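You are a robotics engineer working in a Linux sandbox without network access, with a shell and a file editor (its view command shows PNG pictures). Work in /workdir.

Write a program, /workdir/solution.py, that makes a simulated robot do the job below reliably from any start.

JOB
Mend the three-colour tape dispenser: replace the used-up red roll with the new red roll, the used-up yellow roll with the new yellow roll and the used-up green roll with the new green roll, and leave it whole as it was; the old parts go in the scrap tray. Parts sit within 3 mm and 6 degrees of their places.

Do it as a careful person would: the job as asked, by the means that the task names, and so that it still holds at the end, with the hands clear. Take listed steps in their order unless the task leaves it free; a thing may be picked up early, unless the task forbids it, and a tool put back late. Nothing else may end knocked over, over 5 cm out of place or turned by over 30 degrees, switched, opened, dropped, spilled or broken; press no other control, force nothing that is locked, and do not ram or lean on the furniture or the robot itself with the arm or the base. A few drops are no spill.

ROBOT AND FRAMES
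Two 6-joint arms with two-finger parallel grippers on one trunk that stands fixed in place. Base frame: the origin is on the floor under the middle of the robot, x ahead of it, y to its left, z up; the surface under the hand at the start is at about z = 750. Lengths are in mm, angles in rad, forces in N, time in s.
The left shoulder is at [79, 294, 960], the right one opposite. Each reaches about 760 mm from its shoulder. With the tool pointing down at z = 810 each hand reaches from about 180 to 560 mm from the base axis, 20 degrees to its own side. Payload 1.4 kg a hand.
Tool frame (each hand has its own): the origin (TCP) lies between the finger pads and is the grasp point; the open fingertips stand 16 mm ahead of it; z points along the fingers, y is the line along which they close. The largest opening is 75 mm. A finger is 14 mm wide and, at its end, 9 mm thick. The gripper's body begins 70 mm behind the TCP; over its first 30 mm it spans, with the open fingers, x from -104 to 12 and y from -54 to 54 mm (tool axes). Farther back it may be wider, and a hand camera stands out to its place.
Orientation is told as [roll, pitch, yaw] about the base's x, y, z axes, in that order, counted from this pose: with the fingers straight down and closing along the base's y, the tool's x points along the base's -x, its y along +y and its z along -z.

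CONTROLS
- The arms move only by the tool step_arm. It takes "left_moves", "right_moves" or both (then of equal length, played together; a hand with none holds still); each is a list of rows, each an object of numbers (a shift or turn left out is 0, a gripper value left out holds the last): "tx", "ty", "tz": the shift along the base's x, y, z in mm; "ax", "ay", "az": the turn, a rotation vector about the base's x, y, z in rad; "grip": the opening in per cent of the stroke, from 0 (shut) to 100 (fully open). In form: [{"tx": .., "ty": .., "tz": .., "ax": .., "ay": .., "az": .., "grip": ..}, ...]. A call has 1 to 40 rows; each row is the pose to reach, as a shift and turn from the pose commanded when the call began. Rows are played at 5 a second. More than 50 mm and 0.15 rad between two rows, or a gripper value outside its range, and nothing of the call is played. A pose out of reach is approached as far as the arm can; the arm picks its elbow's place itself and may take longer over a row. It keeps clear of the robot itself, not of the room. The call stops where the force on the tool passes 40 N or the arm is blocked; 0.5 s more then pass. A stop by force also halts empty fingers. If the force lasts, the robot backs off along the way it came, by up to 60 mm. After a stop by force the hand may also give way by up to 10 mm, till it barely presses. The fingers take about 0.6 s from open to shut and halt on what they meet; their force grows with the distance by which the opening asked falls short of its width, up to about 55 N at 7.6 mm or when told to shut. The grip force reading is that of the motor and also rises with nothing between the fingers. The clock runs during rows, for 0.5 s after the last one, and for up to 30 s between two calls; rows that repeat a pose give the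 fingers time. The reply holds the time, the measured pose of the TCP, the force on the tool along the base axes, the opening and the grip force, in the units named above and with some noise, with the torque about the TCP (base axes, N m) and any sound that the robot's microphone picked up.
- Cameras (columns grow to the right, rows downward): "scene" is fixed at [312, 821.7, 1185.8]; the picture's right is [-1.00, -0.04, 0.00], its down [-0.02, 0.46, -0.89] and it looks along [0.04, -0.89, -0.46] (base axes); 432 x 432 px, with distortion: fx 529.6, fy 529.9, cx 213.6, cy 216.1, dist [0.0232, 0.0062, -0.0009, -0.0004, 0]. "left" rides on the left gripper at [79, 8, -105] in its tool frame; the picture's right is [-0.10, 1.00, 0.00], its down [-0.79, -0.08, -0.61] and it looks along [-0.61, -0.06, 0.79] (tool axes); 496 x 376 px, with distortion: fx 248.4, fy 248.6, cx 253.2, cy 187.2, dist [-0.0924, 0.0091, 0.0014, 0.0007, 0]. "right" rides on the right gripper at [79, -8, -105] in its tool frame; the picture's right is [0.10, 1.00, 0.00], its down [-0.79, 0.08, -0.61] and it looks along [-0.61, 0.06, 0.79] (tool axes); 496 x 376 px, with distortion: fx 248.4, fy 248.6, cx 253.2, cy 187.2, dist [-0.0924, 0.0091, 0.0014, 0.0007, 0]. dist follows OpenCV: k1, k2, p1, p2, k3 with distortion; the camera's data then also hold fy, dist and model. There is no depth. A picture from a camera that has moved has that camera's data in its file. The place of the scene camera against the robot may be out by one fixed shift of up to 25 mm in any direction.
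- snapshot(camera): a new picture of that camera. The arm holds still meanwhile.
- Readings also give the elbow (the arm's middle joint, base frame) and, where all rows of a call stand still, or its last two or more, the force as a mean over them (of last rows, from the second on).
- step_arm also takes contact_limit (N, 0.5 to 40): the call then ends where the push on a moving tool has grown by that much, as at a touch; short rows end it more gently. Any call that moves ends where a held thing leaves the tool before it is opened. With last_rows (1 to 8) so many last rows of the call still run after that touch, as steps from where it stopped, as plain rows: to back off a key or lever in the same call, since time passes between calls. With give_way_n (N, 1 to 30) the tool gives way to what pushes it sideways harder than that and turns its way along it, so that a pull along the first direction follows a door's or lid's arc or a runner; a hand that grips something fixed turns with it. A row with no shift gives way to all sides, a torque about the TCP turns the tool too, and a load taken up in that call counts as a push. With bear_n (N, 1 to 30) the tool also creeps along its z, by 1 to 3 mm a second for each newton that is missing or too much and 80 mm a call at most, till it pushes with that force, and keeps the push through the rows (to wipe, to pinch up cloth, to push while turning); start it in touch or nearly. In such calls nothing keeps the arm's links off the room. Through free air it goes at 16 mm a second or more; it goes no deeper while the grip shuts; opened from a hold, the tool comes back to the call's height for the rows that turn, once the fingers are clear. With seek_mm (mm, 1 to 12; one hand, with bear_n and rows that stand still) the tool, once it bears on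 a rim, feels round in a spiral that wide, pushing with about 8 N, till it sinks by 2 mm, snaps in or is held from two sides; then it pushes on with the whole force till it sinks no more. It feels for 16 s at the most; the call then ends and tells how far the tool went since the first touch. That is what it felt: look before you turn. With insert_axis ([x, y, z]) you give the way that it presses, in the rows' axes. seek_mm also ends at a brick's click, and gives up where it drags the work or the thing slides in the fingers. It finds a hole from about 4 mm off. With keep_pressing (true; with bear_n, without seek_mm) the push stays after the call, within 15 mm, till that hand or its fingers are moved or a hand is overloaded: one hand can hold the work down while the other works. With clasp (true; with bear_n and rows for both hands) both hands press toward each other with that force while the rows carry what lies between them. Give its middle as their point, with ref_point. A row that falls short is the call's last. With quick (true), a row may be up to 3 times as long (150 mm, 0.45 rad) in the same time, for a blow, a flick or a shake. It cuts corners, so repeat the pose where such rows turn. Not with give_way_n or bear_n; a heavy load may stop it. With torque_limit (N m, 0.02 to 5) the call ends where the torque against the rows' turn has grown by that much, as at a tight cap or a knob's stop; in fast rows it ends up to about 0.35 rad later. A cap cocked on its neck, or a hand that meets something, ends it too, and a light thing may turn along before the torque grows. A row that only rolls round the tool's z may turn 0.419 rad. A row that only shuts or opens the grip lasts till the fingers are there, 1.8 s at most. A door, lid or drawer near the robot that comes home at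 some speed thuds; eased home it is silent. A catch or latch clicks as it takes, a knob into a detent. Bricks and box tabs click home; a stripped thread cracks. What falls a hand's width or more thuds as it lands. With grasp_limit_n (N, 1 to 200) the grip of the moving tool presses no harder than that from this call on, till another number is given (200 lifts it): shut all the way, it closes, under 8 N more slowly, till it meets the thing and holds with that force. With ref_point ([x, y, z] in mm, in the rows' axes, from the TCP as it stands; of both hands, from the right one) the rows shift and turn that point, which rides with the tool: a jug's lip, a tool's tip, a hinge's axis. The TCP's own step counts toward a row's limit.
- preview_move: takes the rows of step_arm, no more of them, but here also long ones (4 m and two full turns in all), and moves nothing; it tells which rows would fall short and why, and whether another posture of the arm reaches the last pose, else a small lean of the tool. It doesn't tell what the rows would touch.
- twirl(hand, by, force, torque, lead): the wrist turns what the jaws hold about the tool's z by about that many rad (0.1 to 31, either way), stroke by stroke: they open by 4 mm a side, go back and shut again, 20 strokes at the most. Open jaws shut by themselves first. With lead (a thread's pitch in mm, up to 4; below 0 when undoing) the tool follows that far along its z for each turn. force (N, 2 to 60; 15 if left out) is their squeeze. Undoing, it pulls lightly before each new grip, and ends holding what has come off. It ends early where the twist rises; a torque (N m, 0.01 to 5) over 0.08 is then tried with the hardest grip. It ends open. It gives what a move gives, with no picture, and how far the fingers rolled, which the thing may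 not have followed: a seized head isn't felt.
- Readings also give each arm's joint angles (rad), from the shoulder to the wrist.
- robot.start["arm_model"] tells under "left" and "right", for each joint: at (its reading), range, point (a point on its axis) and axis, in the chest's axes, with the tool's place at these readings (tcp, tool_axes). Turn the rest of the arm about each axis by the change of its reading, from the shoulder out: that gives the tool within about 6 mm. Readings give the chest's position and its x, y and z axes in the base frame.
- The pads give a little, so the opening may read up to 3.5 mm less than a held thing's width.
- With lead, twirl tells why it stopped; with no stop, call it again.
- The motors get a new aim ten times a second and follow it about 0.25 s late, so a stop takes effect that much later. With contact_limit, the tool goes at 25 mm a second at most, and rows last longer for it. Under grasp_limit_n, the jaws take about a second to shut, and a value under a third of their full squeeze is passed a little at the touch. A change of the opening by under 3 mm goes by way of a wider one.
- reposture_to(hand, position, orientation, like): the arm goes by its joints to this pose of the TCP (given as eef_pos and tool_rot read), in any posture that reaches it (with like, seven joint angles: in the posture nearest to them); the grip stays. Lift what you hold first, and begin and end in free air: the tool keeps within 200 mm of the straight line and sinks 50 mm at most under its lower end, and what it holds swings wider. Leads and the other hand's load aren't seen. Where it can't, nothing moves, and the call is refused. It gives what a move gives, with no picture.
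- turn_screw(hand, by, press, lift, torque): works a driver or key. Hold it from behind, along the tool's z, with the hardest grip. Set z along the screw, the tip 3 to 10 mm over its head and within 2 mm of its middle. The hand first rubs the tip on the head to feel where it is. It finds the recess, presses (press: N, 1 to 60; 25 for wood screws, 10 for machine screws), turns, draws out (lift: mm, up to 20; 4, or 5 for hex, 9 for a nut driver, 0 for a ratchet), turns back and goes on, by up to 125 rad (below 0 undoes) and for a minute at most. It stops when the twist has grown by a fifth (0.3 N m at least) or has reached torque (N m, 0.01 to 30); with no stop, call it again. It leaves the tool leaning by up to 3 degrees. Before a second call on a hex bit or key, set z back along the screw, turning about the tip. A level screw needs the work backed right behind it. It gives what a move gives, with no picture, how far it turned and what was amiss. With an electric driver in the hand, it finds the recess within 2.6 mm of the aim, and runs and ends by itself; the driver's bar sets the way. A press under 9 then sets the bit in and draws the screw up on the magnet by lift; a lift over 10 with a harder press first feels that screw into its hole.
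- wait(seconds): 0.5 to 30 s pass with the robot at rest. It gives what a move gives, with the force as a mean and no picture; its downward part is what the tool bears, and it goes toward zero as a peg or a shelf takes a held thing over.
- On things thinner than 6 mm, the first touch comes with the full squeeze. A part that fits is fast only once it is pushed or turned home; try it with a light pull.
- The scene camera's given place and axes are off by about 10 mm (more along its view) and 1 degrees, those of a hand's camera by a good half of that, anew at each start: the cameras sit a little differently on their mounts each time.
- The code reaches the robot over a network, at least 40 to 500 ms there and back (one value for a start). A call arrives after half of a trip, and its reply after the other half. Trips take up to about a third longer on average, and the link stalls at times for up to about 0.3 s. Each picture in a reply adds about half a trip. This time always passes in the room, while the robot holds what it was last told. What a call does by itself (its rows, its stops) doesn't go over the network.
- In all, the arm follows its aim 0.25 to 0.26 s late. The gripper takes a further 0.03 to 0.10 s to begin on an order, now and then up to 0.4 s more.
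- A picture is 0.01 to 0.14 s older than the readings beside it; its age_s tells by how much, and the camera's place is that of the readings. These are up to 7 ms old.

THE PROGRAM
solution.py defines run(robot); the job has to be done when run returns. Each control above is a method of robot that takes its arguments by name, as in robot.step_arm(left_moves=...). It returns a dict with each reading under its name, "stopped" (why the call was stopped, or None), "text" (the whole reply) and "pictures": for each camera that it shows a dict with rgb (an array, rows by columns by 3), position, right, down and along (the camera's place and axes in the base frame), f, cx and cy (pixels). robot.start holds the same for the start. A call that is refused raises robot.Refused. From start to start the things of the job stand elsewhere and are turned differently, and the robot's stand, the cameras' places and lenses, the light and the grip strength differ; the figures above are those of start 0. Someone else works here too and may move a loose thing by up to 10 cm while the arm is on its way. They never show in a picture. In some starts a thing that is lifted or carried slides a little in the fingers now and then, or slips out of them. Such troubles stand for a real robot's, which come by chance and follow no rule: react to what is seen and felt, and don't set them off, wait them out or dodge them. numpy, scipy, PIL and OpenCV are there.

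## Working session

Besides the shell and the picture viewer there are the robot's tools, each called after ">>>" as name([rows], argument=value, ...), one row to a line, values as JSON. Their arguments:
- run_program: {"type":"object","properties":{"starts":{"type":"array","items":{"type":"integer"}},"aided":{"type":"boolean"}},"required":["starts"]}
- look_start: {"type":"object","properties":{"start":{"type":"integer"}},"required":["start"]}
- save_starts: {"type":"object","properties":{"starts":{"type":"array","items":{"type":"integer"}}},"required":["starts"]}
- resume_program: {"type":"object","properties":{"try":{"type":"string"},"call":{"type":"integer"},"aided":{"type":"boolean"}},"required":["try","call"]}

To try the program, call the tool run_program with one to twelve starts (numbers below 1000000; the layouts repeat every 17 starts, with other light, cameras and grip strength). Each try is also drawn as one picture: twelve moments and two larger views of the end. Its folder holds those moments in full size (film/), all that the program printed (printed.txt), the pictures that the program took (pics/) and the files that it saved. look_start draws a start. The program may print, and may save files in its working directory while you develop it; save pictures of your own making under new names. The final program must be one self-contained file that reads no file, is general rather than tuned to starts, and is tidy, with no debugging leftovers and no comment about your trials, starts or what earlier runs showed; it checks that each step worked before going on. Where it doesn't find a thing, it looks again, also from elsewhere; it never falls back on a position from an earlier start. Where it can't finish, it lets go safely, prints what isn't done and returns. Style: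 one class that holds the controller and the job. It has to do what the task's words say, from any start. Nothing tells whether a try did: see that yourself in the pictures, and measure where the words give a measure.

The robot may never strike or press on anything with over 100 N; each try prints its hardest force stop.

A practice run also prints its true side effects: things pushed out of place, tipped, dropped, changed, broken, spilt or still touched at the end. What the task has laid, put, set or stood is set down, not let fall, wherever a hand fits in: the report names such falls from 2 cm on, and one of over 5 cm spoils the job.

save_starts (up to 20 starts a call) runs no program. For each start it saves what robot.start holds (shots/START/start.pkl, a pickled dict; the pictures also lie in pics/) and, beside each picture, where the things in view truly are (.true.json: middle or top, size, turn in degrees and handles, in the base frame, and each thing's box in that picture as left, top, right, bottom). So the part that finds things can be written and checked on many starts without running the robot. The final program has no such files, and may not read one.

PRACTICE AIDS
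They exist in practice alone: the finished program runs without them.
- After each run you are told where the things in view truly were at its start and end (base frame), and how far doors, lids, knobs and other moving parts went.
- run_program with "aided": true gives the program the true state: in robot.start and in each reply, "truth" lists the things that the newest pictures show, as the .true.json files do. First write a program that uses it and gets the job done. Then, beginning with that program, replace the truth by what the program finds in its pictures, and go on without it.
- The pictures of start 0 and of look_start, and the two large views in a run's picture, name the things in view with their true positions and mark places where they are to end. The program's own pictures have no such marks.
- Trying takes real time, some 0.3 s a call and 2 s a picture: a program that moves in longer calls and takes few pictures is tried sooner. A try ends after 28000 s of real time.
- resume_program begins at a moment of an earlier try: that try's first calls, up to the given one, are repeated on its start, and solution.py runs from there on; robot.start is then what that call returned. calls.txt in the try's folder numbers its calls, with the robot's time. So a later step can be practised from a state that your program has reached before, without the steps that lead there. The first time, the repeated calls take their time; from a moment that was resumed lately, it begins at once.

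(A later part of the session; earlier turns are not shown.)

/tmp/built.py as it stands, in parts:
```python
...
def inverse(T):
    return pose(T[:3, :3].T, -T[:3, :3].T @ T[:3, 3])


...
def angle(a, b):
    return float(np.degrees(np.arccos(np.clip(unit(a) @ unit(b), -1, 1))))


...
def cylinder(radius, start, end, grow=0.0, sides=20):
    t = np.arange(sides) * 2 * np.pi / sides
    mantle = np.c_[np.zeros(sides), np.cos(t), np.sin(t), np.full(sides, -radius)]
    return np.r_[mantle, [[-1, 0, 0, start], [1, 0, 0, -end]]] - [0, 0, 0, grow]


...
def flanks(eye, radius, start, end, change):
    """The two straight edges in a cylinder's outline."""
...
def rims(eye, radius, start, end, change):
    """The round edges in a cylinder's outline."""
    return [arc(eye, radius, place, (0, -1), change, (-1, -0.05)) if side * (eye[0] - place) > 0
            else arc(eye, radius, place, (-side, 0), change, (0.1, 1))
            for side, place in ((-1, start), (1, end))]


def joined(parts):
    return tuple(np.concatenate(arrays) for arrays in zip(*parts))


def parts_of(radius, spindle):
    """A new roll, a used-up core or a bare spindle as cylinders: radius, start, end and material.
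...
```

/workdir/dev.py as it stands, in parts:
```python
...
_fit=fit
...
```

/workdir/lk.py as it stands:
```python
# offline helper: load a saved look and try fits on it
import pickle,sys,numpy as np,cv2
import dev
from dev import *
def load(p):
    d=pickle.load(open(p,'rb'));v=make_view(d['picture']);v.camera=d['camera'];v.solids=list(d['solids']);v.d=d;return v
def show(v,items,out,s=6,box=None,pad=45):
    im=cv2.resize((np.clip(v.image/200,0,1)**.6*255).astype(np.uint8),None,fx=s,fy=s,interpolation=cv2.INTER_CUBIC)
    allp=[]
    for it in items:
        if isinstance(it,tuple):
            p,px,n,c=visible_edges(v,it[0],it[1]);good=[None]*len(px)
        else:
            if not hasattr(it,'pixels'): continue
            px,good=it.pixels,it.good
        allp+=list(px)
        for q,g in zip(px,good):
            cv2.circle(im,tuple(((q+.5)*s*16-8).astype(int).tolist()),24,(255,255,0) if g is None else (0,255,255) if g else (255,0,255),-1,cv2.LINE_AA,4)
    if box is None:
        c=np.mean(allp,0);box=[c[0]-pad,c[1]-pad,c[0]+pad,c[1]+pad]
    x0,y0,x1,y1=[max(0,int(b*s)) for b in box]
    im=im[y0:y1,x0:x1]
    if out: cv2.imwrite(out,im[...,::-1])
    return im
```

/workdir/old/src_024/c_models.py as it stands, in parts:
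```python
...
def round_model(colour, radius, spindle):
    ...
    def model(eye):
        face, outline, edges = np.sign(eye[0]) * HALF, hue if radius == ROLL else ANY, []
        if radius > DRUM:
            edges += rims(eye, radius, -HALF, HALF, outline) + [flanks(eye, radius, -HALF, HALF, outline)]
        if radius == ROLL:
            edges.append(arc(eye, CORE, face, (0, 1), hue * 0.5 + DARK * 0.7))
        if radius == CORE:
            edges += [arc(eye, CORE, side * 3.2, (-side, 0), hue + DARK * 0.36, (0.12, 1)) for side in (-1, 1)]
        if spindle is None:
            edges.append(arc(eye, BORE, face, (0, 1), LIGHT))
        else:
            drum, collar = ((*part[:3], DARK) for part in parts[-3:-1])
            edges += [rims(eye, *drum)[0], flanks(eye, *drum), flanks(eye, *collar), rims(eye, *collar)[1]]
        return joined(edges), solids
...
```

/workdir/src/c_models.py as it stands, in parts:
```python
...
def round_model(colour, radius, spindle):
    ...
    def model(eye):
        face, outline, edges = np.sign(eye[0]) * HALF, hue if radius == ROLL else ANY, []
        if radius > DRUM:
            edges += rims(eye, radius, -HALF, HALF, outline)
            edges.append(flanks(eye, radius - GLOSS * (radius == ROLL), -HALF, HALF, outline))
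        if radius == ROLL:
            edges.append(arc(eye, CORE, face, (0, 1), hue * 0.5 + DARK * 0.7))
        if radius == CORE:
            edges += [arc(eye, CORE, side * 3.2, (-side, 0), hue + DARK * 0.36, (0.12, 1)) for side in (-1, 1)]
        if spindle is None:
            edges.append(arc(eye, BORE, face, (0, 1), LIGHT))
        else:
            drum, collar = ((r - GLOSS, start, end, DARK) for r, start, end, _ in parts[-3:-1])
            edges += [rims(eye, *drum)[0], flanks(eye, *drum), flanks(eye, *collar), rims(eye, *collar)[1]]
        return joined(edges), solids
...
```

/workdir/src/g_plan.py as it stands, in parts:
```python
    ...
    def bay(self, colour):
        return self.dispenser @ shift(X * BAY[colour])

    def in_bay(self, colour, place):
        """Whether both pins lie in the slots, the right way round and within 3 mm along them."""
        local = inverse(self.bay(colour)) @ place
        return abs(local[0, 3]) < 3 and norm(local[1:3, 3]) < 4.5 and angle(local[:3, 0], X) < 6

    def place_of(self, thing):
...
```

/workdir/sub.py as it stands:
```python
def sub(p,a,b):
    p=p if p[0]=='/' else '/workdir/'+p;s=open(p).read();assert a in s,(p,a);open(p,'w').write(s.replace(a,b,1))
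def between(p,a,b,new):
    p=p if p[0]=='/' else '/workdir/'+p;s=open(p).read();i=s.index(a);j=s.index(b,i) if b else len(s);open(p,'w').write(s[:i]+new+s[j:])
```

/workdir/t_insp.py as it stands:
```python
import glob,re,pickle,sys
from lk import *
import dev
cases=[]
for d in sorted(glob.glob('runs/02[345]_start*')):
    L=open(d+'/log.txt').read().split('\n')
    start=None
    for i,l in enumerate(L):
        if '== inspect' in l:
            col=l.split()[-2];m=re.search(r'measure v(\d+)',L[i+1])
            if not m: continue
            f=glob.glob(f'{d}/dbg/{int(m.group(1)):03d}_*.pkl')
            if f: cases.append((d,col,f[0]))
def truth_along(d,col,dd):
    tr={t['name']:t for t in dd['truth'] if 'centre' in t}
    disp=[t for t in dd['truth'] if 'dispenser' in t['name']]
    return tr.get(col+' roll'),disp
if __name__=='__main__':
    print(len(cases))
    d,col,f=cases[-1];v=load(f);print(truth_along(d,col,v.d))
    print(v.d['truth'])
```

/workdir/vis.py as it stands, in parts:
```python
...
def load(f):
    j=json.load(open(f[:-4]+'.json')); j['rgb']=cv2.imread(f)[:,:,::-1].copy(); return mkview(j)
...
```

```bash
cd /workdir; cat >> t_insp.py <<'EOF'
    def variant(g,gb):
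        def rm(colour,radius,spindle):
            hue, parts = HUE[colour], parts_of(radius, spindle)
            solids = [cylinder(r, start, end, -0.7) for r, start, end, _ in parts[:1] + parts[1 + (radius > DRUM):]]
            def model(eye):
                face, outline, edges = np.sign(eye[0]) * HALF, hue, []
                edges += rims(eye, radius-gb, -HALF, HALF, outline)
                edges.append(flanks(eye, radius - g, -HALF, HALF, outline))
                edges.append(arc(eye, CORE, face, (0, 1), hue * 0.5 + DARK * 0.7))
                drum, collar = ((r - GLOSS, start, end, DARK) for r, start, end, _ in parts[-3:-1])
                edges += [rims(eye, *drum)[0], flanks(eye, *drum), flanks(eye, *collar), rims(eye, *collar)[1]]
                return joined(edges), solids
            return model
        return rm
    res={}
    for d,col,f in cases:
        v=load(f);roll,disp=truth_along(d,col,v.d)
        D=[t for t in disp if 'three' in t['name']]
        if not roll or not D or abs(roll['centre'][2]-795)>1: continue
        D=D[0];bay=v.d['fits'][-1][1];ax=(v.camera@bay)[:3,0]
        a=np.radians(D['yaw']+90);u=np.array([np.cos(a),np.sin(a),0]);u=np.cross(Z,u) if abs(u@ax)<.7 else u;u*=np.sign(u@ax)
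        true=(np.array(roll['centre'])-D['centre'])@u-BAY[col]
        side=np.sign(inverse(bay)[0,3])
        for key,g,gb,sl,pl in (('g.35',.35,0,10,.1),('g0',0,0,10,.1),('g-.2',-.2,0,10,.1),('g.35 rim.35',.35,.35,10,.1),('g0 stiff',0,0,10,.005),('g.35 stiff',.35,0,10,.005)):
            r=dev._fit(v,variant(g,gb)(col,ROLL,0),bay,sl,pl);loc=inverse(bay)@r.T
            res.setdefault(key,[]).append([true,(loc[0,3]-true)*side,loc[1,3],loc[2,3],angle(loc[:3,0],X),r.score])
    np.set_printoptions(precision=2)
    for k,a in res.items():
        a=np.array(a);print(k,len(a),'mean',a.mean(0),'sd',a.std(0),'max',np.abs(a).max(0))
    print(np.sort(a[:,0]).round(1))
EOF
python3 t_insp.py | tail -n +4 | cut -c1-500
```

```text
g.35 87 mean [ 0.36  2.79 -0.2   1.44  3.57  0.89] sd [0.53 1.05 0.27 0.67 0.7  0.09] max [1.34 4.56 0.6  2.42 4.75 0.99]
g0 87 mean [ 0.36  0.64 -0.14  0.11  2.23  0.91] sd [0.53 0.7  0.25 0.45 0.47 0.1 ] max [1.34 2.17 0.61 1.47 3.09 1.  ]
g-.2 87 mean [ 0.36 -0.45 -0.1  -0.57  1.57  0.91] sd [0.53 0.58 0.26 0.38 0.47 0.1 ] max [1.34 2.01 0.66 1.9  2.84 1.  ]
g.35 rim.35 87 mean [ 0.36  2.03 -0.22  1.49  1.94  0.91] sd [0.53 0.81 0.25 0.52 0.5  0.09] max [1.34 3.62 0.59 2.44 3.03 1.  ]
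g0 stiff 87 mean [ 0.36 -0.53 -0.11 -0.35  0.03  0.89] sd [0.53 0.92 0.27 0.56 0.01 0.1 ] max [1.34 3.07 0.65 2.14 0.06 1.  ]
g.35 stiff 87 mean [ 0.36  0.44 -0.13  0.29  0.02  0.82] sd [0.53 1.76 0.3  1.09 0.01 0.1 ] max [1.34 3.59 0.66 2.39 0.05 1.  ]
[-1.1 -0.7 -0.7 -0.7 -0.7 -0.6 -0.6 -0.6 -0.4 -0.4 -0.4 -0.4 -0.2 -0.2 -0.2 -0.1 -0.1 -0.1 -0.1 -0.1 -0.  -0.   0.   0.1  0.1  0.1  0.2  0.2  0.2  0.2  0.2  0.2  0.2  0.3  0.3  0.3  0.3  0.3  0.3
  0.3  0.4  0.4  0.4  0.4  0.5  0.5  0.5  0.6  0.6  0.6  0.7  0.7  0.7  0.7  0.7  0.7  0.7  0.7  0.7  0.8  0.8  0.8  0.8  0.8  0.8  0.8  0.8  0.8  0.8  0.9  0.9  0.9  0.9  0.9  0.9  0.9  0.9  0.9
  0.9  0.9  0.9  1.   1.   1.1  1.1  1.1  1.3]
```

```bash
cd /workdir; cat t_bias.py; python3 t_bias.py 24; echo; python3 t_bias.py 25
```

```text
import glob,re,numpy as np,collections,sys
np.set_printoptions(precision=1,suppress=True,linewidth=200)
rows=collections.defaultdict(list)
for d in sorted(sum([glob.glob(f'runs/{int(r):03d}_*') for r in sys.argv[1:]],[])):
    fresh={};step=''
    for l in open(d+'/log.txt'):
        if '==' in l: step=l.split('==')[1].strip()
        m=re.search(r'shut (\w+) for (\S+) .* True',l)
        if m: fresh[m.group(2)]=True
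        m=re.search(r'held (.*?) (\d\.\d\d)/(\d+) \[([^\]]*)\] ax\[([^\]]*)\] was \[([^\]]*)\] ax\[([^\]]*)\] w (\S+)',l)
        if not m: continue
        name,sc=m.group(1),float(m.group(2));p,a,p0,a0=[np.array(m.group(k).split(),float) for k in(4,5,6,7)]
        key={'u':'34.0','n':'54.0','s':'30.0'}[name[0]];f=fresh.get(key);fresh[key]=False
        if sc<.55: continue
        los=p0-(79,0,-104);los[1]=0;los/=np.linalg.norm(los);perp=np.cross([0,1,0],los)
        tilt=np.degrees(np.arctan2(-a0[0],-a0[2]));t1=np.degrees(np.arctan2(-a[0],-a[2]))
        kind=name[0]+(' top' if abs(a0[2])>68 else ' 113' if a0[0]<0 else ' -67')
        rows[kind,bool(f)].append(((p-p0)@los,(p-p0)@perp,p[1],t1-tilt,sc,d.split('start')[-1]))
for k in sorted(rows):
    v=np.array([r[:5] for r in rows[k]]);print(k,len(v),'median',np.median(v,0),'mad',1.5*np.median(abs(v-np.median(v,0)),0))
    if k[1]:
        by=collections.defaultdict(list)
        for r in rows[k]: by[r[5]].append(round(r[0],1))
        print('    ',{s:[float(x) for x in b] for s,b in by.items()})
('n -67', False) 50 median [ 0.  -0.  -0.1  0.   0.8] mad [0.3 0.1 0.2 0.  0.1]
('n -67', True) 15 median [-2.2 -1.1 -0.1 -0.6  0.7] mad [1.2 1.2 0.  1.1 0.1]
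     {'1': [-1.7, -2.2, -2.5], '10': [-5.2], '2': [-1.5, -3.3, -4.2, -2.6], '6': [-1.2, -2.9, -2.1, 1.3, 1.4, 2.2], '7': [-2.5]}
('n 113', False) 12 median [-0.2  0.   0.   0.   0.8] mad [0.2 0.1 0.2 0.7 0.1]
('n 113', True) 5 median [-1.6  0.2 -0.1  0.   0.8] mad [1.3 0.1 0.  0.  0. ]
     {'5': [-2.5, -2.2], '6': [-1.6], '7': [0.2, -0.2]}
('n top', False) 17 median [0.1 0.1 0.1 0.6 0.8] mad [0.1 0.2 0.2 0.  0.1]
('n top', True) 16 median [-1.  -1.2  0.1 -1.4  0.8] mad [1.  1.  0.2 0.6 0. ]
     {'1': [-0.3, -2.3, -0.3], '10': [0.5, -0.8], '2': [-1.3, 1.3, -3.3], '5': [-1.2, 0.5], '6': [-0.6, -1.3, 1.9], '7': [-1.9, -1.2, -1.4]}
('s 113', False) 2 median [ 0.7  0.  -0.6 -0.2  0.9] mad [0.4 0.1 0.1 0.4 0. ]
('s top', False) 22 median [ 0.6 -0.1  0.2  0.1  0.9] mad [0.6 0.1 0.1 0.8 0.1]
('s top', True) 17 median [ 2.8  0.1  0.2 -0.5  1. ] mad [0.9 0.9 0.1 1.9 0.1]
     {'1': [1.9, 3.0, 2.7], '10': [6.0], '2': [3.2, 3.4, 2.8], '5': [3.9, 4.3, 2.7], '6': [4.5, 2.3, 1.3, 2.7], '7': [1.8, 2.7, 3.7]}
('u -67', False) 30 median [-0.2  0.  -0.2  0.   0.8] mad [1.7 0.3 0.1 0.8 0.1]
('u -67', True) 10 median [ 1.9 -0.  -0.3  1.   0.9] mad [0.6 1.2 0.  0.6 0. ]
     {'1': [1.8, 2.5, 2.6], '10': [3.7], '2': [1.0, 1.8, 1.9], '6': [0.9, 2.0, 2.0]}
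('u 113', False) 19 median [ 0.3 -0.  -0.1  0.8  0.6] mad [0.7 0.1 0.2 1.5 0.1]
('u 113', True) 7 median [-1.1  0.3 -0.2  1.3  0.7] mad [1.6 0.5 0.3 0.  0. ]
     {'5': [1.5, 1.0, -0.5, -2.1], '7': [-1.4, -1.1, -2.5]}

('n -67', False) 121 median [0.1 0.  0.  0.  0.8] mad [0.4 0.1 0.2 0.  0.1]
('n -67', True) 54 median [ 4.4 -0.9  0.  -3.8  0.8] mad [2.7 0.8 0.2 1.6 0.1]
     {'11': [-2.3, 6.1, 5.7, 6.9, 4.4, -1.5, 7.0], '12': [-3.4, 6.2, 6.2, 5.5], '14': [-2.3, -1.3, -1.6], '15': [-1.9, 5.8, 4.6, 3.7, 3.7, 4.4, -1.1, 6.3], '16': [-1.0, 5.6, -0.9, 4.1, 5.7, 5.3, 6.2, 4.3, -2.1, 3.7], '20': [-1.2, 4.4, 2.0, 3.7, -4.6], '23': [-1.3, 5.8, -2.4, 5.3, 6.6, 6.2, 5.9, 5.5, -2.8, 5.6], '9': [-2.9, 3.2, 5.4, 4.9, 2.7, -0.6, 6.7]}
('n 113', False) 26 median [0.  0.  0.1 0.  0.9] mad [0.2 0.1 0.  0.  0. ]
('n 113', True) 10 median [ 2.9 -0.3  0.  -1.8  0.9] mad [4.8 0.7 0.1 2.7 0. ]
     {'12': [5.3, 1.9, 3.1], '20': [2.8, 7.4, 6.3, 6.0], '22': [-0.9, -1.3, -1.4]}
('n top', False) 43 median [0.2 0.  0.1 0.  0.7] mad [0.5 0.2 0.2 0.8 0.1]
('n top', True) 44 median [ 0.2 -0.9  0.1 -1.4  0.8] mad [1.1 1.1 0.2 1.7 0.1]
     {'11': [-0.5, -1.5, 0.4, -1.5], '12': [0.8, 2.4, -0.1], '14': [1.4, 1.6, 1.2, 0.3, -0.6, 0.8], '15': [0.2, -0.1, -1.0, 0.5], '16': [2.0, -1.9, 1.8, -1.0, 1.1], '20': [0.0, 0.9, 2.9, -0.1, 0.9, -0.2], '22': [0.2, 0.7, 2.4, 0.0, 0.6, -0.6], '23': [-1.5, -0.3, -1.4, 0.5, -0.1], '27': [0.9], '9': [-0.2, -1.0, 0.4, -1.5]}
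('s top', False) 23 median [ 0.5 -0.1  0.2  0.   0.9] mad [0.2 0.  0.3 0.8 0.2]
('s top', True) 23 median [ 0.8  0.2  0.1 -1.7  1. ] mad [1.  0.8 0.2 1.3 0. ]
     {'11': [1.9, -1.6], '12': [6.0, 0.9], '14': [0.4, -0.2, 5.1], '15': [2.1, 0.8], '16': [0.2, 1.4, 0.8], '20': [4.3, 0.8, -0.2], '22': [0.1, 0.1, 0.9], '23': [0.3, 0.8, -0.1], '9': [0.1, 4.1]}
('u -67', False) 53 median [-0.3  0.1 -0.2  0.   0.8] mad [0.8 0.2 0.2 0.8 0.1]
('u -67', True) 18 median [ 1.  -0.1 -0.2  1.3  0.9] mad [0.2 0.8 0.1 1.  0. ]
     {'11': [1.5, 1.7], '14': [1.0, 1.8, 1.1, -0.8], '15': [0.2, 1.0], '16': [0.9, 0.9, 0.9], '20': [1.9, -0.0], '23': [1.1, 0.8, 0.9], '9': [0.3, 1.1]}
('u 113', False) 20 median [0.1 0.  0.  0.6 0.7] mad [0.3 0.2 0.2 1.7 0.1]
('u 113', True) 7 median [ 0.6 -0.6 -0.1  0.   0.8] mad [0.5 0.7 0.2 0.8 0.1]
     {'12': [0.9, -0.1], '20': [1.9], '22': [0.4, 0.6, 0.3], '27': [1.5]}
('u top', False) 1 median [-2.7 -0.2 -0.2 -0.6  0.8] mad [0. 0. 0. 0. 0.]
('u top', True) 1 median [ 8.1  9.5 -0.4  0.   0.8] mad [0. 0. 0. 0. 0.]
     {'20': [8.1]}
```

```bash
cd /workdir; python3 - <<'EOF'
from sub import *
sub('src/c_models.py',"flanks(eye, radius - GLOSS * (radius == ROLL), -HALF, HALF, outline)","flanks(eye, radius, -HALF, HALF, outline)")
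sub('src/g_plan.py','''        """Whether both pins lie in the slots, the right way round and within 3 mm along them."""
        local = inverse(self.bay(colour)) @ place
        return abs(local[0, 3]) < 3 and norm''','''        """Whether both pins lie in the slots, the right way round and within 3 mm along them.
        Toward the collar's side the wall itself stops the roll well within that."""
        local = inverse(self.bay(colour)) @ place
        return -3 < local[0, 3] < 5 and norm''')
EOF
./S 25:27 40; ./L 25:27 1 80
```

```text
025_start27 ['[125 t276] UNFINISHED', '[125 t276] cpu 114.000573304'] collar  inspect []
   share_work new red roll   |[21 t50] keeper right
   pick right new red roll   |[23 t78] measure v23 0.05/9 [203.1 -47.1 764.1] ax[ 0 0 100] off [-21.4 1.1 5.4] 0.0deg
   pick right new red roll   |[23 t78] spot v23 new red roll FOUND [159.3 -40.1 760.2] ax[ -2 -3 100] sp None 0.80/80 paint 0.93
   pick right new red roll   |[23 t78] RECOVER the new red roll is out of the right hand's reach
   draw_spindle red          |[28 t87] RECOVER the new red roll lies where neither hand can take it
   search new red roll       |[32 t98] == search new red roll
   search new red roll       |[34 t100] spot v34 new red roll none None
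   search new red roll       |[36 t102] spot v36 new red roll FOUND [152.2 -39.6 760.9] ax[ 0 1 100] sp None 0.78/53 paint 0.92
   search new red roll       |[36 t102] RECOVER the new red roll lies where neither hand can take it
   search new red roll       |[40 t115] == search new red roll
   search new red roll       |[42 t117] spot v42 new red roll none None
   search new red roll       |[44 t120] spot v44 new red roll FOUND [153.5 -45. 775.3] ax[ 8 15 98] sp None 0.80/53 paint 0.91
   search new red roll       |[44 t120] RECOVER the new red roll lies where neither hand can take it
   search new red roll       |[48 t134] == search new red roll
   search new red roll       |[50 t135] spot v50 new red roll none None
   search new red roll       |[52 t138] spot v52 new red roll FOUND [153.7 -45. 774.6] ax[ 9 16 98] sp None 0.83/53 paint 0.93
   search new red roll       |[52 t138] RECOVER the new red roll lies where neither hand can take it
   search new red roll       |[56 t152] == search new red roll
   search new red roll       |[58 t154] spot v58 new red roll none None
   search new red roll       |[60 t156] spot v60 new red roll FOUND [153.2 -44.3 774.2] ax[11 17 98] sp None 0.85/55 paint 0.92
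   search new red roll       |[60 t156] RECOVER the new red roll lies where neither hand can take it
   search new red roll       |[64 t169] == search new red roll
   search new red roll       |[66 t171] spot v66 new red roll none None
   search new red roll       |[68 t174] spot v68 new red roll FOUND [153.3 -44.7 774.4] ax[ 7 16 99] sp None 0.81/52 paint 0.90
   search new red roll       |[68 t174] RECOVER the new red roll lies where neither hand can take it
   share_work new yellow roll|[73 t191] keeper right
   pick right new yellow roll|[79 t203] approach right to 0 err [-0.6 -0.5 6.5] q3 2.56
   pick right new yellow roll|[82 t206] settle right 3 calls err [-2.8 2.3 2.6] 1.6deg False
   set_aside right           |[86 t211] == set_aside right
   pick right used-up yellow |[96 t232] settle right 0 calls err [1.9 2.2 6.6] 0.3deg True
   meet right                |[116 t264] shut left for 30.0 w 31.5 False other moved [-0.3 -0.3 -0.2]
   scrap yellow              |[125 t276] RECOVER no free place in the scrap tray is in reach
   scrap yellow              |[125 t276] ABORT too many recoveries
[0 t0] == survey
[21 t50] dispenser [ 384.2 -177.1  796.5] ax[15 99  0] [ 382. -173.  795.] tray [ 719.  -132.6  750. ] ax[-14  99   0] [245. 114. 762.]
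[21 t50] red [224.5 -48.2 758.7] [222. -45. 759.]
[21 t50] yellow [ 188.  -442.4  760. ] [ 189. -434.  759.]
[21 t50] green [ 439.7 -462.1  757.8] [ 439. -454.  759.]
[21 t50] == share_work new red roll
[21 t50]   keeper right
[21 t50] == draw_spindle red
[21 t50] == pick right new red roll
[23 t78]   measure v23 0.05/9 [203.1 -47.1 764.1] ax[  0   0 100] off [-21.4   1.1   5.4] 0.0deg
[23 t78]   spot v23 new red roll FOUND [159.3 -40.1 760.2] ax[ -2  -3 100] sp None 0.80/80 paint 0.93
[23 t78] RECOVER the new red roll is out of the right hand's reach
[23 t78]   truth [('red roll', [151.0, -38.0, 759.0], 0), ('yellow roll', [189.0, -434.0, 759.0], 0), ('green roll', [439.0, -454.0, 759.0], 0)]
[28 t87]   holds [(None, 75.0), (None, 75.0)]
[28 t87] == draw_spindle red
[28 t87] RECOVER the new red roll lies where neither hand can take it
[28 t87]   truth [('red roll', [149.0, -38.0, 759.0], 0), ('yellow roll', [189.0, -434.0, 759.0], 0), ('green roll', [439.0, -454.0, 759.0], 0)]
[32 t98]   holds [(None, 75.0), (None, 75.0)]
[32 t98] == draw_spindle red
[32 t98] == search new red roll
[34 t100]   spot v34 new red roll none None
[36 t102]   spot v36 new red roll FOUND [152.2 -39.6 760.9] ax[  0   1 100] sp None 0.78/53 paint 0.92
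[36 t102] RECOVER the new red roll lies where neither hand can take it
[36 t102]   truth [('red roll', [149.0, -38.0, 759.0], 0), ('yellow roll', [189.0, -434.0, 759.0], 0), ('green roll', [439.0, -454.0, 759.0], 0)]
[40 t115]   holds [(None, 75.0), (None, 75.0)]
[40 t115] == draw_spindle red
[40 t115] == search new red roll
[42 t117]   spot v42 new red roll none None
[44 t120]   spot v44 new red roll FOUND [153.5 -45.  775.3] ax[ 8 15 98] sp None 0.80/53 paint 0.91
[44 t120] RECOVER the new red roll lies where neither hand can take it
[44 t120]   truth [('red roll', [149.0, -38.0, 759.0], 0), ('yellow roll', [189.0, -434.0, 759.0], 0), ('green roll', [439.0, -454.0, 759.0], 0)]
[48 t134]   holds [(None, 75.0), (None, 75.0)]
[48 t134] == draw_spindle red
[48 t134] == search new red roll
[50 t135]   spot v50 new red roll none None
[52 t138]   spot v52 new red roll FOUND [153.7 -45.  774.6] ax[ 9 16 98] sp None 0.83/53 paint 0.93
[52 t138] RECOVER the new red roll lies where neither hand can take it
[52 t138]   truth [('red roll', [149.0, -38.0, 759.0], 0), ('yellow roll', [189.0, -434.0, 759.0], 0), ('green roll', [439.0, -454.0, 759.0], 0)]
[56 t152]   holds [(None, 75.0), (None, 75.0)]
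[56 t152] == draw_spindle red
[56 t152] == search new red roll
[58 t154]   spot v58 new red roll none None
[60 t156]   spot v60 new red roll FOUND [153.2 -44.3 774.2] ax[11 17 98] sp None 0.85/55 paint 0.92
[60 t156] RECOVER the new red roll lies where neither hand can take it
[60 t156]   truth [('red roll', [149.0, -38.0, 759.0], 0), ('yellow roll', [189.0, -434.0, 759.0], 0), ('green roll', [439.0, -454.0, 759.0], 0)]
[64 t169]   holds [(None, 75.0), (None, 75.0)]
[64 t169] == draw_spindle red
[64 t169] == search new red roll
[66 t171]   spot v66 new red roll none None
[68 t174]   spot v68 new red roll FOUND [153.3 -44.7 774.4] ax[ 7 16 99] sp None 0.81/52 paint 0.90
[68 t174] RECOVER the new red roll lies where neither hand can take it
[68 t174]   truth [('red roll', [149.0, -38.0, 759.0], 0), ('yellow roll', [189.0, -434.0, 759.0], 0), ('green roll', [439.0, -454.0, 759.0], 0)]
[72 t187]   holds [(None, 75.0), (None, 75.0)]
[73 t191] == share_work new yellow roll
[73 t191]   keeper right
[73 t191] == draw_spindle yellow
[73 t191] == pick right new yellow roll
[75 t196]   measure v75 0.97/83 [ 186.4 -436.7  759.4] ax[  0   1 100] off [-1.6  5.7 -0.6] 0.5deg
[79 t203]   approach right to 0 err [-0.6 -0.5  6.5] q3 2.56
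[82 t206]   settle right 3 calls err [-2.8  2.3  2.6] 1.6deg False
[83 t208]   shut right for 54.0 w 51.7 True other moved 
[86 t211]   held new yellow roll 0.59/41 [-1.8 -0.8 16.3] ax[  -3   -2 -100] was [-3.5 -0.  14. ] ax[   2    0 -100] w 51.7 sp None
[86 t211] == set_aside right
[89 t220]   held new yellow roll 0.80/136 [-0.7 -0.  15.3] ax[   0    3 -100] was [-1.8 -0.8 16.3] ax[  -3    0 -100] w 51.7 sp None
[89 t220] == put_down right
[93 t226]   approach right to 1 err [-0.3 -0.9  0.4] q3 1.18
[95 t229] == pick right used-up yellow roll
[101 t238]   approach right to 0 err [0.1 0.3 0.1] q3 2.06
[102 t240]   shut right for 34.0 w 33.2 True other moved 
[104 t241]   held used-up yellow roll 0.83/100 [-3.  -0.1  7.8] ax[-92   0  39] was [-0.5  0.   7.7] ax[-92   0  39] w 33.2 sp 0
[104 t241]   meeting ('[400. 110. 905.] ax[ 0 94 34]', 'room 6.0 body 8.6 grip', '[ 3.9  0.  28.6] ax[-41   0 -91]', 'q', array([ 0.7,  0.9,  0.9,  1. ,  0.8, -0.7]), arr
[104 t241] == meet right
[106 t250]   held used-up yellow roll 0.84/98 [-4.1  0.1  8.9] ax[-92  -2  38] was [-3.  -0.1  7.8] ax[-92   0  39] w 33.2 sp 0
[108 t254]   measure v108 0.73/60 [397.8 111.8 903.2] ax[ 0 93 36] off [-3.6  0.4 -6. ] 0.6deg
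[110 t258]   approach left to 26 err [-0.1 -0.4 -0.9] q3 2.30
[111 t258]   measure v111 0.81/64 [399.3 111.  904.3] ax[ 0 93 36] off [ 1.5 -0.8  1.1] 0.2deg
[115 t263]   approach left to 0 err [-0.2 -0.6  0.5] q3 2.33
[116 t264]   shut left for 30.0 w 31.5 False other moved [-0.3 -0.3 -0.2]
[120 t268]   settle left 3 calls err [-0.4 -0.2 -0.2] 0.2deg True
[121 t270]   shut left for 30.0 w 29.0 True other moved [-0.3 -0.4 -0.3]
```

```bash
cd /workdir; ls runs/025_start27 runs/025_start27/pics | head -60; ./C 25:27 19 28 "red roll"; cat runs/025_start27/printed.txt | head -30
```

```text
runs/025_start27:
calls.pkl
calls.txt
dbg
film
film.png
log.txt
pics
printed.txt
solution.py

runs/025_start27/pics:
000_left.json
000_left.png
000_right.json
000_right.png
000_scene.json
000_scene.png
004_right.json
004_right.png
007_right.json
007_right.png
009_right.json
009_right.png
012_right.json
012_right.png
014_right.json
014_right.png
017_left.json
017_left.png
019_left.json
019_left.png
022_left.json
022_left.png
024_left.json
024_left.png
027_left.json
027_left.png
030_right.json
030_right.png
043_right.json
043_right.png
046_right.json
046_right.png
053_right.json
053_right.png
056_right.json
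056_right.png
063_right.json
063_right.png
066_right.json
066_right.png
073_right.json
073_right.png
076_right.json
076_right.png
083_right.json
083_right.png
085_right.json
085_right.png
19 snapshot [('red roll', [222.0, -45.0, 759.0], 0), ('used-up red roll', [390.0, -119.0, 795.0], 90)]
20 t50 l19 [ 48.5 491.3  58. ] gNone | L [300.2 400.3 992.3] F[0 0 0] w75.0 R [ 300.7 -397.9  988.7] F[-1 -1  0] w75.1 
21 snapshot [('red roll', [222.0, -45.0, 759.0], 0), ('used-up red roll', [390.0, -119.0, 795.0], 90)]
22 t78 r14 [ -78.9  353.2 -170.1] g91 | L [299.8 400.4 992.3] F[0 0 0] w75.0 R [222.5 -46.1 822.1] F[0 1 1] w67.9 
23 snapshot [('red roll', [151.0, -38.0, 759.0], 0), ('used-up red roll', [390.0, -119.0, 795.0], 90)]
24 t82 l3 [0. 0. 0.] gNone | L [299.8 400.3 992.3] F[-1  0  0] w75.0 R [221.8 -46.2 821.6] F[0 1 0] w67.9 
25 t84 r3 [0. 0. 0.] gNone | L [299.8 400.3 992.3] F[0 1 0] w75.0 R [221.7 -46.2 821.6] F[0 0 0] w67.9 
26 t84 l1 [0. 0. 0.] g100 | L [299.8 400.3 992.3] F[0 0 0] w75.0 R [221.7 -46.3 821.6] F[0 0 0] w67.9 
27 t85 r1 [0. 0. 0.] g100 | L [299.8 400.3 992.3] F[0 1 0] w75.0 R [221.9 -46.6 820.8] F[0 1 0] w75.0 
28 t87 r6 [-0.1 -0.2 50.1] gNone | L [299.8 400.3 992.3] F[ 0 -1  0] w75.0 R [219.8 -48.  866.8] F[ 0 -1 -1] w75.0 
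the new red roll is out of the right hand's reach
the new red roll lies where neither hand can take it
the new red roll lies where neither hand can take it
the new red roll lies where neither hand can take it
the new red roll lies where neither hand can take it
the new red roll lies where neither hand can take it
the new red roll lies where neither hand can take it
no free place in the scrap tray is in reach
```

View /workdir/runs/025_start27/dbg/023_r.jpg

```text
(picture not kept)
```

```bash
cd /workdir; cat src/d_find.py | sed -n 75,174p; ./S 25:14 60 | cut -c1-190
```

```text
               key=lambda f: f.score * f.count * f.paint ** 4, default=None)


def paint_masks(view, colour):
    tape, grey = tape_mask(view, colour), view.image.mean(2)
    return {"tape": cv2.dilate(np.uint8(tape), np.ones((3, 3))) > 0, "card": ~tape & (grey > 50),
            "black": ~tape & (grey < 70), "air": ~tape}


def top_view(view, cells, height, image):
    """An image of the view sampled at the cells of a level plane, and which cells it shows."""
    points = np.c_[cells.reshape(-1, 2), np.full(cells[..., 0].size, height)]
    pixels, seen = in_sight(view, apply(inverse(view.camera), points))
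    pixels = pixels.reshape(cells.shape).astype(np.float32)
    return cv2.remap(image, pixels, None, cv2.INTER_LINEAR), seen.reshape(cells.shape[:2])


def tray_edges():
    items = []
    for k in (0, 1):
        for side in (-1, 1):
            out, along = side * np.eye(3)[k], np.eye(3)[1 - k] * (TRAY.half[1 - k] - 14)
            for height in (2, TRAY.rim - 1):
                middle = out * TRAY.half[k] + Z * height
                items.append((middle - along, middle + along, -out, DARK))
    return lines(items, 5.0)


def tray_model(eye, edges=tray_edges()):
    points, _, inward, _ = edges
    near_side = ((points - eye) * inward).sum(1) > 0
    outline = near_side == (points[:, 2] < TRAY.rim / 2)
    return tuple(a[outline] for a in edges), []


CELL = 4.0
CELLS = np.stack(np.meshgrid(np.arange(100, 780, CELL), np.arange(-640, 640, CELL), indexing="ij"), -1)


def tray_guesses(view):
    """Poses at which a dark patch of the scrap tray's size lies in lighter surroundings."""
    grey, seen = top_view(view, CELLS, TABLE + TRAY.rim / 2, view.image.mean(2))
    if seen.sum() < 1500:
        return []
    dark = np.where(seen, np.where(grey < 0.55 * np.percentile(grey[seen], 70), 1, -1), 0).astype(np.float32)
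    offsets, found = lattice((140, CELL), (140, CELL)), []
    for degrees in range(0, 180, 10):
        local = offsets @ spin(Z, degrees)[:2, :2]
        beyond = (np.abs(local) - TRAY.half).max(1).reshape(71, 71)
        inner, outer = beyond < -6, (beyond > 14) & (beyond < 34)
        inside = cv2.filter2D(dark, -1, inner / np.float32(inner.sum()), borderType=cv2.BORDER_CONSTANT)
        around = cv2.filter2D(dark, -1, outer / np.float32(outer.sum()), borderType=cv2.BORDER_CONSTANT)
        match = np.minimum(inside, -1.5 * around) + 0.3 * (inside - around)
        cell = np.unravel_index(match.argmax(), match.shape)
        found.append((match[cell], shift((*CELLS[cell], TABLE)) @ spin(Z, degrees)))
    return [T for match, T in sorted(found, key=lambda f: -f[0])[:3] if match > 0.6]


def desk_view(view, image):
    """An image of the view sampled at the desk's cells, and which of them it shows steeply enough."""
    (cells, seen), eye = top_view(view, CELLS, TABLE, image), view.camera[:3, 3]
    return cells, seen & cells_near(eye, 1.6 * (eye[2] - TABLE))


def sharp_cells(view):
    """Which cells of the desk a view shows, and on which it shows an edge that is no soft shadow."""
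    fine, coarse = (cv2.GaussianBlur(view.image.mean(2), (0, 0), sigma) for sigma in (1, 2))
    sharpness, seen = desk_view(view, cv2.dilate(np.abs(fine - coarse) / (coarse + 20), np.ones((5, 5))))
    return cv2.erode(np.uint8(seen), np.ones((3, 3))) > 0, sharpness > 0.02


def bridged(cells):
    """Marked cells with the gaps in straight rows of them filled."""
    ends = [np.rint(7 * spin(Z, degrees)[:2, 0]).astype(int) for degrees in range(0, 180, 10)]
    rulers = [cv2.line(np.zeros((15, 15), np.uint8), (7 - end).tolist(), (7 + end).tolist(), 1) for end in ends]
    return np.any([cv2.morphologyEx(np.uint8(cells), cv2.MORPH_CLOSE, ruler) for ruler in rulers], 0)


def bare_cells(view):
    """Which cells of the desk a view shows, and which of them look like its bare top."""
    soft = cv2.GaussianBlur(view.image, (0, 0), 1.3)
    slope = np.hypot(cv2.Sobel(soft, -1, 1, 0), cv2.Sobel(soft, -1, 0, 1)).max(2) / (8 * soft.mean(2) + 80)
    colour, seen = desk_view(view, soft)
    smooth = seen & (desk_view(view, slope)[0] < 0.018)
    sample = colour[smooth & (CELLS[..., 0] > 280) & (colour.mean(2) > 60)]
    if len(sample) < 200:
        return seen & False, seen & False
    ratio = colour / np.median(sample, 0)
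    level = ratio.mean(2)
    return seen, smooth & (np.ptp(ratio, axis=2) < 0.16 * level) & (level > 0.62) & (level < 1.3)


def cells_near(point, radius):
    return np.linalg.norm(CELLS - point[:2], axis=2) < radius


def cell_of(points):
    index = np.rint((np.asarray(points)[..., :2] - CELLS[0, 0]) / CELL).astype(int)
    return tuple(np.moveaxis(np.clip(index, 0, np.array(CELLS.shape[:2]) - 1), -1, 0))

025_start14 ['[558 t974] UNFINISHED', '[558 t974] cpu 227.09169920699998'] collar ++-------+ inspect ['0.91 2.5mm 3.8deg', '0.90 2.6mm 4.4deg']
   set_aside right           |[37 t102] == set_aside right
   set_aside right           |[39 t110] settle right 0 calls err [ 6.3 -2.2 5.1] 0.6deg True
   pick left used-up red roll|[48 t125] settle left 0 calls err [-4.9 2.6 6.6] 0.8deg True
   seat red                  |[141 t289] settle left 0 calls err [-1.3 -2.2 8.2] 1.3deg True
   set_aside right           |[173 t333] == set_aside right
   set_aside right           |[175 t341] settle right 0 calls err [ 3.1 -1.1 7.7] 0.6deg True
   scrap yellow              |[212 t410] measure v212 0.97/75 [401.7 191.6 751.4] ax[-99 14 0] off [15.1 -3.6 1.2] 0.3deg
   scrap yellow              |[212 t410] measure v212 0.00/0 [453.5 186.1 772.1] ax[-99 14 1] off [ 0. -0. 0.] 0.0deg
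   thread yellow             |[221 t430] settle right 0 calls err [-2.2 -0.1 7.7] 0.6deg True
   meet right                |[245 t463] held new yellow roll 0.50/68 [-2.5 0.2 10.3] ax[-23 -5 -97] was [-2.2 0. 9.8] ax[-22 0 -98] w 53.2 sp 0
   set_aside right           |[311 t568] == set_aside right
   set_aside right           |[312 t575] settle right 0 calls err [ 4.9 -0.6 6.2] 0.7deg True
   meet left                 |[333 t611] settle left 0 calls err [ 2.2 -2.2 6.6] 1.4deg True
   meet left                 |[346 t632] RECOVER the right hand closed to 5.0 mm at the spindle of the green roll
   meet left                 |[362 t655] RECOVER the right hand closed to 4.9 mm at the spindle of the green roll
   meet left                 |[378 t678] RECOVER the right hand closed to 4.9 mm at the spindle of the green roll
   meet left                 |[394 t700] RECOVER the right hand closed to 5.2 mm at the spindle of the green roll
   meet left                 |[410 t723] RECOVER the right hand closed to 4.7 mm at the spindle of the green roll
   meet left                 |[426 t746] RECOVER the right hand closed to 5.1 mm at the spindle of the green roll
   meet left                 |[442 t768] RECOVER the right hand closed to 4.9 mm at the spindle of the green roll
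   set_aside left            |[446 t774] == set_aside left
   set_aside left            |[447 t777] !! step_arm None ['right hand out of reach, approached as far as the arm can: row 7 (row 7: the arm would meet the other arm; short by 18.0
   set_aside left            |[452 t797] settle left 0 calls err [-5.6 -4.6 7.2] 1.1deg True
   pick left used-up green ro|[461 t813] settle left 0 calls err [5.4 3.3 5.4] 1.0deg True
   meet right                |[526 t922] held new green roll 0.51/74 [-3.2 -0. 10.4] ax[-21 0 -98] was [-3.4 0.1 10.5] ax[-20 0 -98] w 52.8 sp 0
   meet right                |[531 t933] measure v531 0.00/0 [329.8 111.2 902.7] ax[-26 -42 87] off [ 0.9 -1.2 -0.1] 0.1deg
   seat green                |[557 t974] settle left 2 calls err [-5.2 4.6 -9.8] 2.2deg True
   seat green                |[558 t974] RECOVER None
   seat green                |[558 t974] ABORT too many recoveries
```

```bash
cd /workdir; grep -n "^\[3[2-6][0-9] " runs/025_start14/log.txt | grep -v learn | cut -c1-260; ./C 25:14 322 347 green ribbed | cut -c1-260; cd runs/025_start14/dbg; ls 33*.jpg 34*.jpg
```

```text
288:[320 t587]   settle right 0 calls err [-0.8  1.   2. ] 0.6deg True
289:[321 t592]   settle left 0 calls err [1.2 0.7 2.4] 0.7deg True
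291:[326 t598]   approach left to 0 err [0.3 1.4 0.7] q3 1.21
292:[329 t600]   settle left 3 calls err [ 0.6 -0.9 -0.9] 0.1deg True
293:[330 t602]   shut left for 34.0 w 33.1 True other moved 
295:[332 t604]   held used-up green roll 0.85/87 [ 2.9 -0.3  5.8] ax[ 82  -1 -58] was [4.4 0.  5.5] ax[ 82   0 -57] w 33.1 sp 0
296:[332 t604]   meeting ('[330.  30. 905.] ax[-48 -13  87]', 'room -1.4 body 3.7 grip', '[-1.5  0.  27.3] ax[ 16   0 -99]', 'q', array([0.5, 0.5, 1.7, 0.9, 1. , 1.1]), array([ 1.2,  0.4,  1.9,  0.6,  2.1, -1.5]))
297:[332 t604] == meet left
298:[333 t611]   settle left 0 calls err [ 2.2 -2.2  6.6] 1.4deg True
300:[334 t611]   held used-up green roll 0.81/83 [ 3.1 -0.2  5.7] ax[ 82  -1 -57] was [ 2.9 -0.3  5.8] ax[ 82   0 -58] w 33.1 sp 0
301:[336 t620]   settle right 0 calls err [ 5.5 -0.1 -0. ] 0.9deg True
303:[337 t620]   measure v337 0.68/56 [332.4  33.5 915.6] ax[-50 -16  85] off [0.1 6.4 3.7] 0.9deg
304:[339 t623]   approach right to 26 err [-0.4  0.1  2.8] q3 1.80
306:[340 t623]   measure v340 0.81/60 [332.9  33.  914.5] ax[-49 -17  85] off [ 0.5 -0.5 -1.1] 1.1deg
307:[344 t628]   approach right to 0 err [-2.3 -0.1  1.8] q3 1.86
308:[345 t628]   settle right 1 calls err [-0.1  0.   1.4] 0.5deg True
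309:[346 t632]   shut right for 30.0 w 5.0 False other moved [12.1 -0.9 -2.8]
310:[346 t632] RECOVER the right hand closed to 5.0 mm at the spindle of the green roll
311:[346 t632]   truth [('ribbed spindle', [362.0, 33.0, 908.0], 147), ('green roll', [331.0, -165.0, 759.0], 0), ('used-up red roll', [462.0, 187.0, 771.0], 90), ('used-up yellow roll', [398.0, 198.0, 771.0], 90), ('used-up green roll', [362.0, 33.0, 908.0], 
312:[350 t638]   holds [('used-up green roll', 33.4), (None, 17.2)]
313:[350 t638] == draw_spindle green
314:[350 t638]   meeting ('[336.6  32.9 909.1] ax[-51 -16  85]', 'room -0.2 body 5.0 grip', '[-1.5 -0.  27.3] ax[ 16   0 -99]', 'q', array([0.4, 0.5, 1.7, 1. , 1.1, 1.1]), array([ 1.2,  0.3,  2. ,  0.5,  2.2, -1.7]))
315:[350 t638] == meet left
317:[352 t641]   measure v352 0.67/45 [339.7  33.2 913.2] ax[-51 -16  84] off [3.  0.3 4.2] 0.3deg
318:[354 t644]   approach right to 26 err [ 0.8 -0.7 -0.3] q3 1.92
320:[355 t644]   measure v355 0.89/62 [341.   31.7 912.7] ax[-51 -16  84] off [ 1.3 -1.5 -0.6] 0.3deg
321:[359 t649]   approach right to 0 err [-2.4  1.2  1.5] q3 1.93
322:[361 t651]   settle right 2 calls err [ 0.5  0.9 -0.1] 0.7deg True
323:[362 t655]   shut right for 30.0 w 4.9 False other moved [12.4  1.7 -3.7]
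324:[362 t655] RECOVER the right hand closed to 4.9 mm at the spindle of the green roll
325:[362 t655]   truth [('ribbed spindle', [370.0, 35.0, 905.0], 146), ('green roll', [331.0, -165.0, 759.0], 0), ('used-up red roll', [462.0, 187.0, 771.0], 90), ('used-up yellow roll', [398.0, 198.0, 771.0], 90), ('used-up green roll', [370.0, 35.0, 905.0], 
326:[366 t661]   holds [('used-up green roll', 33.3), (None, 17.0)]
327:[366 t661] == draw_spindle green
328:[366 t661]   meeting ('[337.4  32.7 909.5] ax[-51 -16  85]', 'room -0.2 body 5.0 grip', '[-1.5 -0.  27.3] ax[ 16   0 -99]', 'q', array([0.4, 0.5, 1.7, 1. , 1.1, 1.1]), array([ 1.2,  0.3,  2. ,  0.5,  2.2, -1.7]))
329:[366 t661] == meet left
331:[368 t665]   measure v368 0.66/44 [340.2  33.2 913.4] ax[-51 -16  85] off [2.8 0.4 3.9] 0.3deg
322 snapshot [('ribbed spindle', [453.0, 22.0, 795.0], 90), ('ribbed spindle', [482.0, -24.0, 795.0], 90), ('ribbed spindle', [510.0, -70.0, 795.0], 90), ('green roll', [331.0, -165.0, 759.0], 0), ('used-up green roll', [510.0, -70.0, 795.0], 90)]
323 t594 l3 [ -0.5   0.1 -26.9] gNone | L [504.8 -87.1 848.5] F[-6  4 -1] w48.5 R [ 316.6 -405.8  996.3] F[1 0 0] w67.0 
324 t596 l3 [  2.    0.3 -13.7] gNone | L [507.  -87.2 833.6] F[0 0 0] w48.5 R [ 316.6 -405.8  996.3] F[ 0 -1  0] w67.0 
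325 t597 l2 [-0.1  0.3 -6.9] gNone | L [506.4 -87.9 828.7] F[-4  4  1] w48.5 R [ 316.6 -405.8  996.3] F[1 0 0] w67.0 
326 t598 l3 [ 0.5  1.  -8. ] gNone | L [507.2 -85.5 821.4] F[-1  0  0] w48.5 R [ 316.6 -405.8  996.3] F[ 1 -1  0] w67.0 
327 t598 l1 [-0.3 -1.4 -0.7] gNone | L [507.1 -84.9 819.1] F[-1  2  1] w48.5 R [ 316.6 -405.8  996.3] F[ 1 -1  1] w67.0 
328 t599 l1 [-0.2 -2.   1.6] gNone | L [507.6 -86.6 819.7] F[-1  0  1] w48.5 R [ 316.6 -405.8  996.4] F[ 1 -1  0] w67.0 
329 t600 l1 [-0.7 -0.3  1. ] gNone | L [507.5 -87.9 819.8] F[-2  3  0] w48.5 R [ 316.6 -405.8  996.4] F[ 0 -1  0] w67.0 
330 t602 l1 [0. 0. 0.] g0 | L [507.4 -88.6 820.4] F[-1 -1  1] w33.1 R [ 316.6 -405.8  996.4] F[ 1 -1  0] w67.0 
331 t604 l6 [-0.5  0.4 50.3] gNone | L [505.5 -85.6 859.5] F[-1  1 -1] w33.1 R [ 316.6 -405.8  996.4] F[1 0 0] w67.0 
332 snapshot [('ribbed spindle', [453.0, 22.0, 795.0], 90), ('ribbed spindle', [482.0, -24.0, 795.0], 90), ('ribbed spindle', [508.0, -68.0, 834.0], 91), ('green roll', [331.0, -165.0, 759.0], 0), ('used-up green roll', [508.0, -68.0, 834.0], 91)]
333 t611 l19 [-159.8  108.9   55.5] gNone | L [348.9  21.1 921.3] F[1 0 0] w33.1 R [ 316.6 -405.8  996.4] F[ 0 -1  0] w67.0 
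334 snapshot [('ribbed spindle', [453.0, 22.0, 795.0], 90), ('ribbed spindle', [482.0, -24.0, 795.0], 90), ('ribbed spindle', [350.0, 27.0, 912.0], 149), ('green roll', [331.0, -165.0, 759.0], 0), ('used-up green roll', [350.0, 27.0, 912.0], 149)]
335 t617 r13 [ 66.6 211.3 -17.2] g56 | L [348.9  21.2 921.4] F[ 1 -2 -1] w33.1 R [ 384.8 -194.6  979.5] F[2 0 0] w43.0 
336 t620 r12 [-132.2  247.4    2.8] g56 | L [345.7  26.2 919.3] F[ 0  0 -1] w33.1 R [256.9  52.9 982.3] F[0 2 2] w43.0 
337 snapshot [('ribbed spindle', [453.0, 22.0, 795.0], 90), ('ribbed spindle', [482.0, -24.0, 795.0], 90), ('ribbed spindle', [348.0, 34.0, 911.0], 150), ('green roll', [331.0, -165.0, 759.0], 0), ('used-up green roll', [348.0, 34.0, 911.0], 150)]
338 t622 r3 [ 24.4  -2.  -13. ] gNone | L [345.7  26.1 919.3] F[ 1  0 -1] w33.1 R [278.5  51.  969.5] F[0 0 0] w43.0 
339 t623 r3 [20.1 -3.5 -9.2] gNone | L [345.7  26.  919.4] F[1 0 0] w33.1 R [298.1  47.6 963.1] F[ 0 -2  1] w43.0 
340 snapshot [('ribbed spindle', [453.0, 22.0, 795.0], 90), ('ribbed spindle', [482.0, -24.0, 795.0], 90), ('ribbed spindle', [348.0, 34.0, 911.0], 150), ('green roll', [331.0, -165.0, 759.0], 0), ('used-up green roll', [348.0, 34.0, 911.0], 150)]
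341 t625 r2 [ 7.5 -3.4 -6.8] gNone | L [345.7  25.9 919.5] F[0 0 0] w33.1 R [305.1  45.6 954.3] F[1 0 0] w43.0 
342 t626 r2 [ 6.8 -2.2 -1.5] gNone | L [348.8  24.7 919.4] F[ 1  0 -2] w33.1 R [310.6  43.  952.4] F[0 1 1] w42.6 
343 t627 r2 [ 6.5 -0.7 -2.6] gNone | L [352.8  24.  918.5] F[ 1  1 -2] w33.1 R [315.2  41.8 950.4] F[-3 -3  1] w42.6 
344 t628 r2 [ 7.1 -0.7 -3.5] gNone | L [357.3  23.5 917.5] F[ 3  0 -2] w33.0 R [320.   41.1 948.6] F[-4  0  2] w42.6 
345 t628 r1 [ 2.3  0.  -1.7] gNone | L [359.9  23.6 917.9] F[ 0  2 -2] w33.0 R [322.3  41.2 948.3] F[-4 -1  3] w42.6 
346 t632 r1 [0. 0. 0.] g0 | L [358.2  24.9 917.6] F[ 1  0 -2] w33.4 R [325.7  41.9 947.5] F[-2  0  2] w5.0 
347 t633 l3 [0. 0. 0.] gNone | L [358.2  24.9 917.6] F[ 2  0 -2] w33.4 R [325.7  41.8 947.5] F[-2  0  1] w5.0 
332_l.jpg
334_l.jpg
337_r.jpg
340_r.jpg
```

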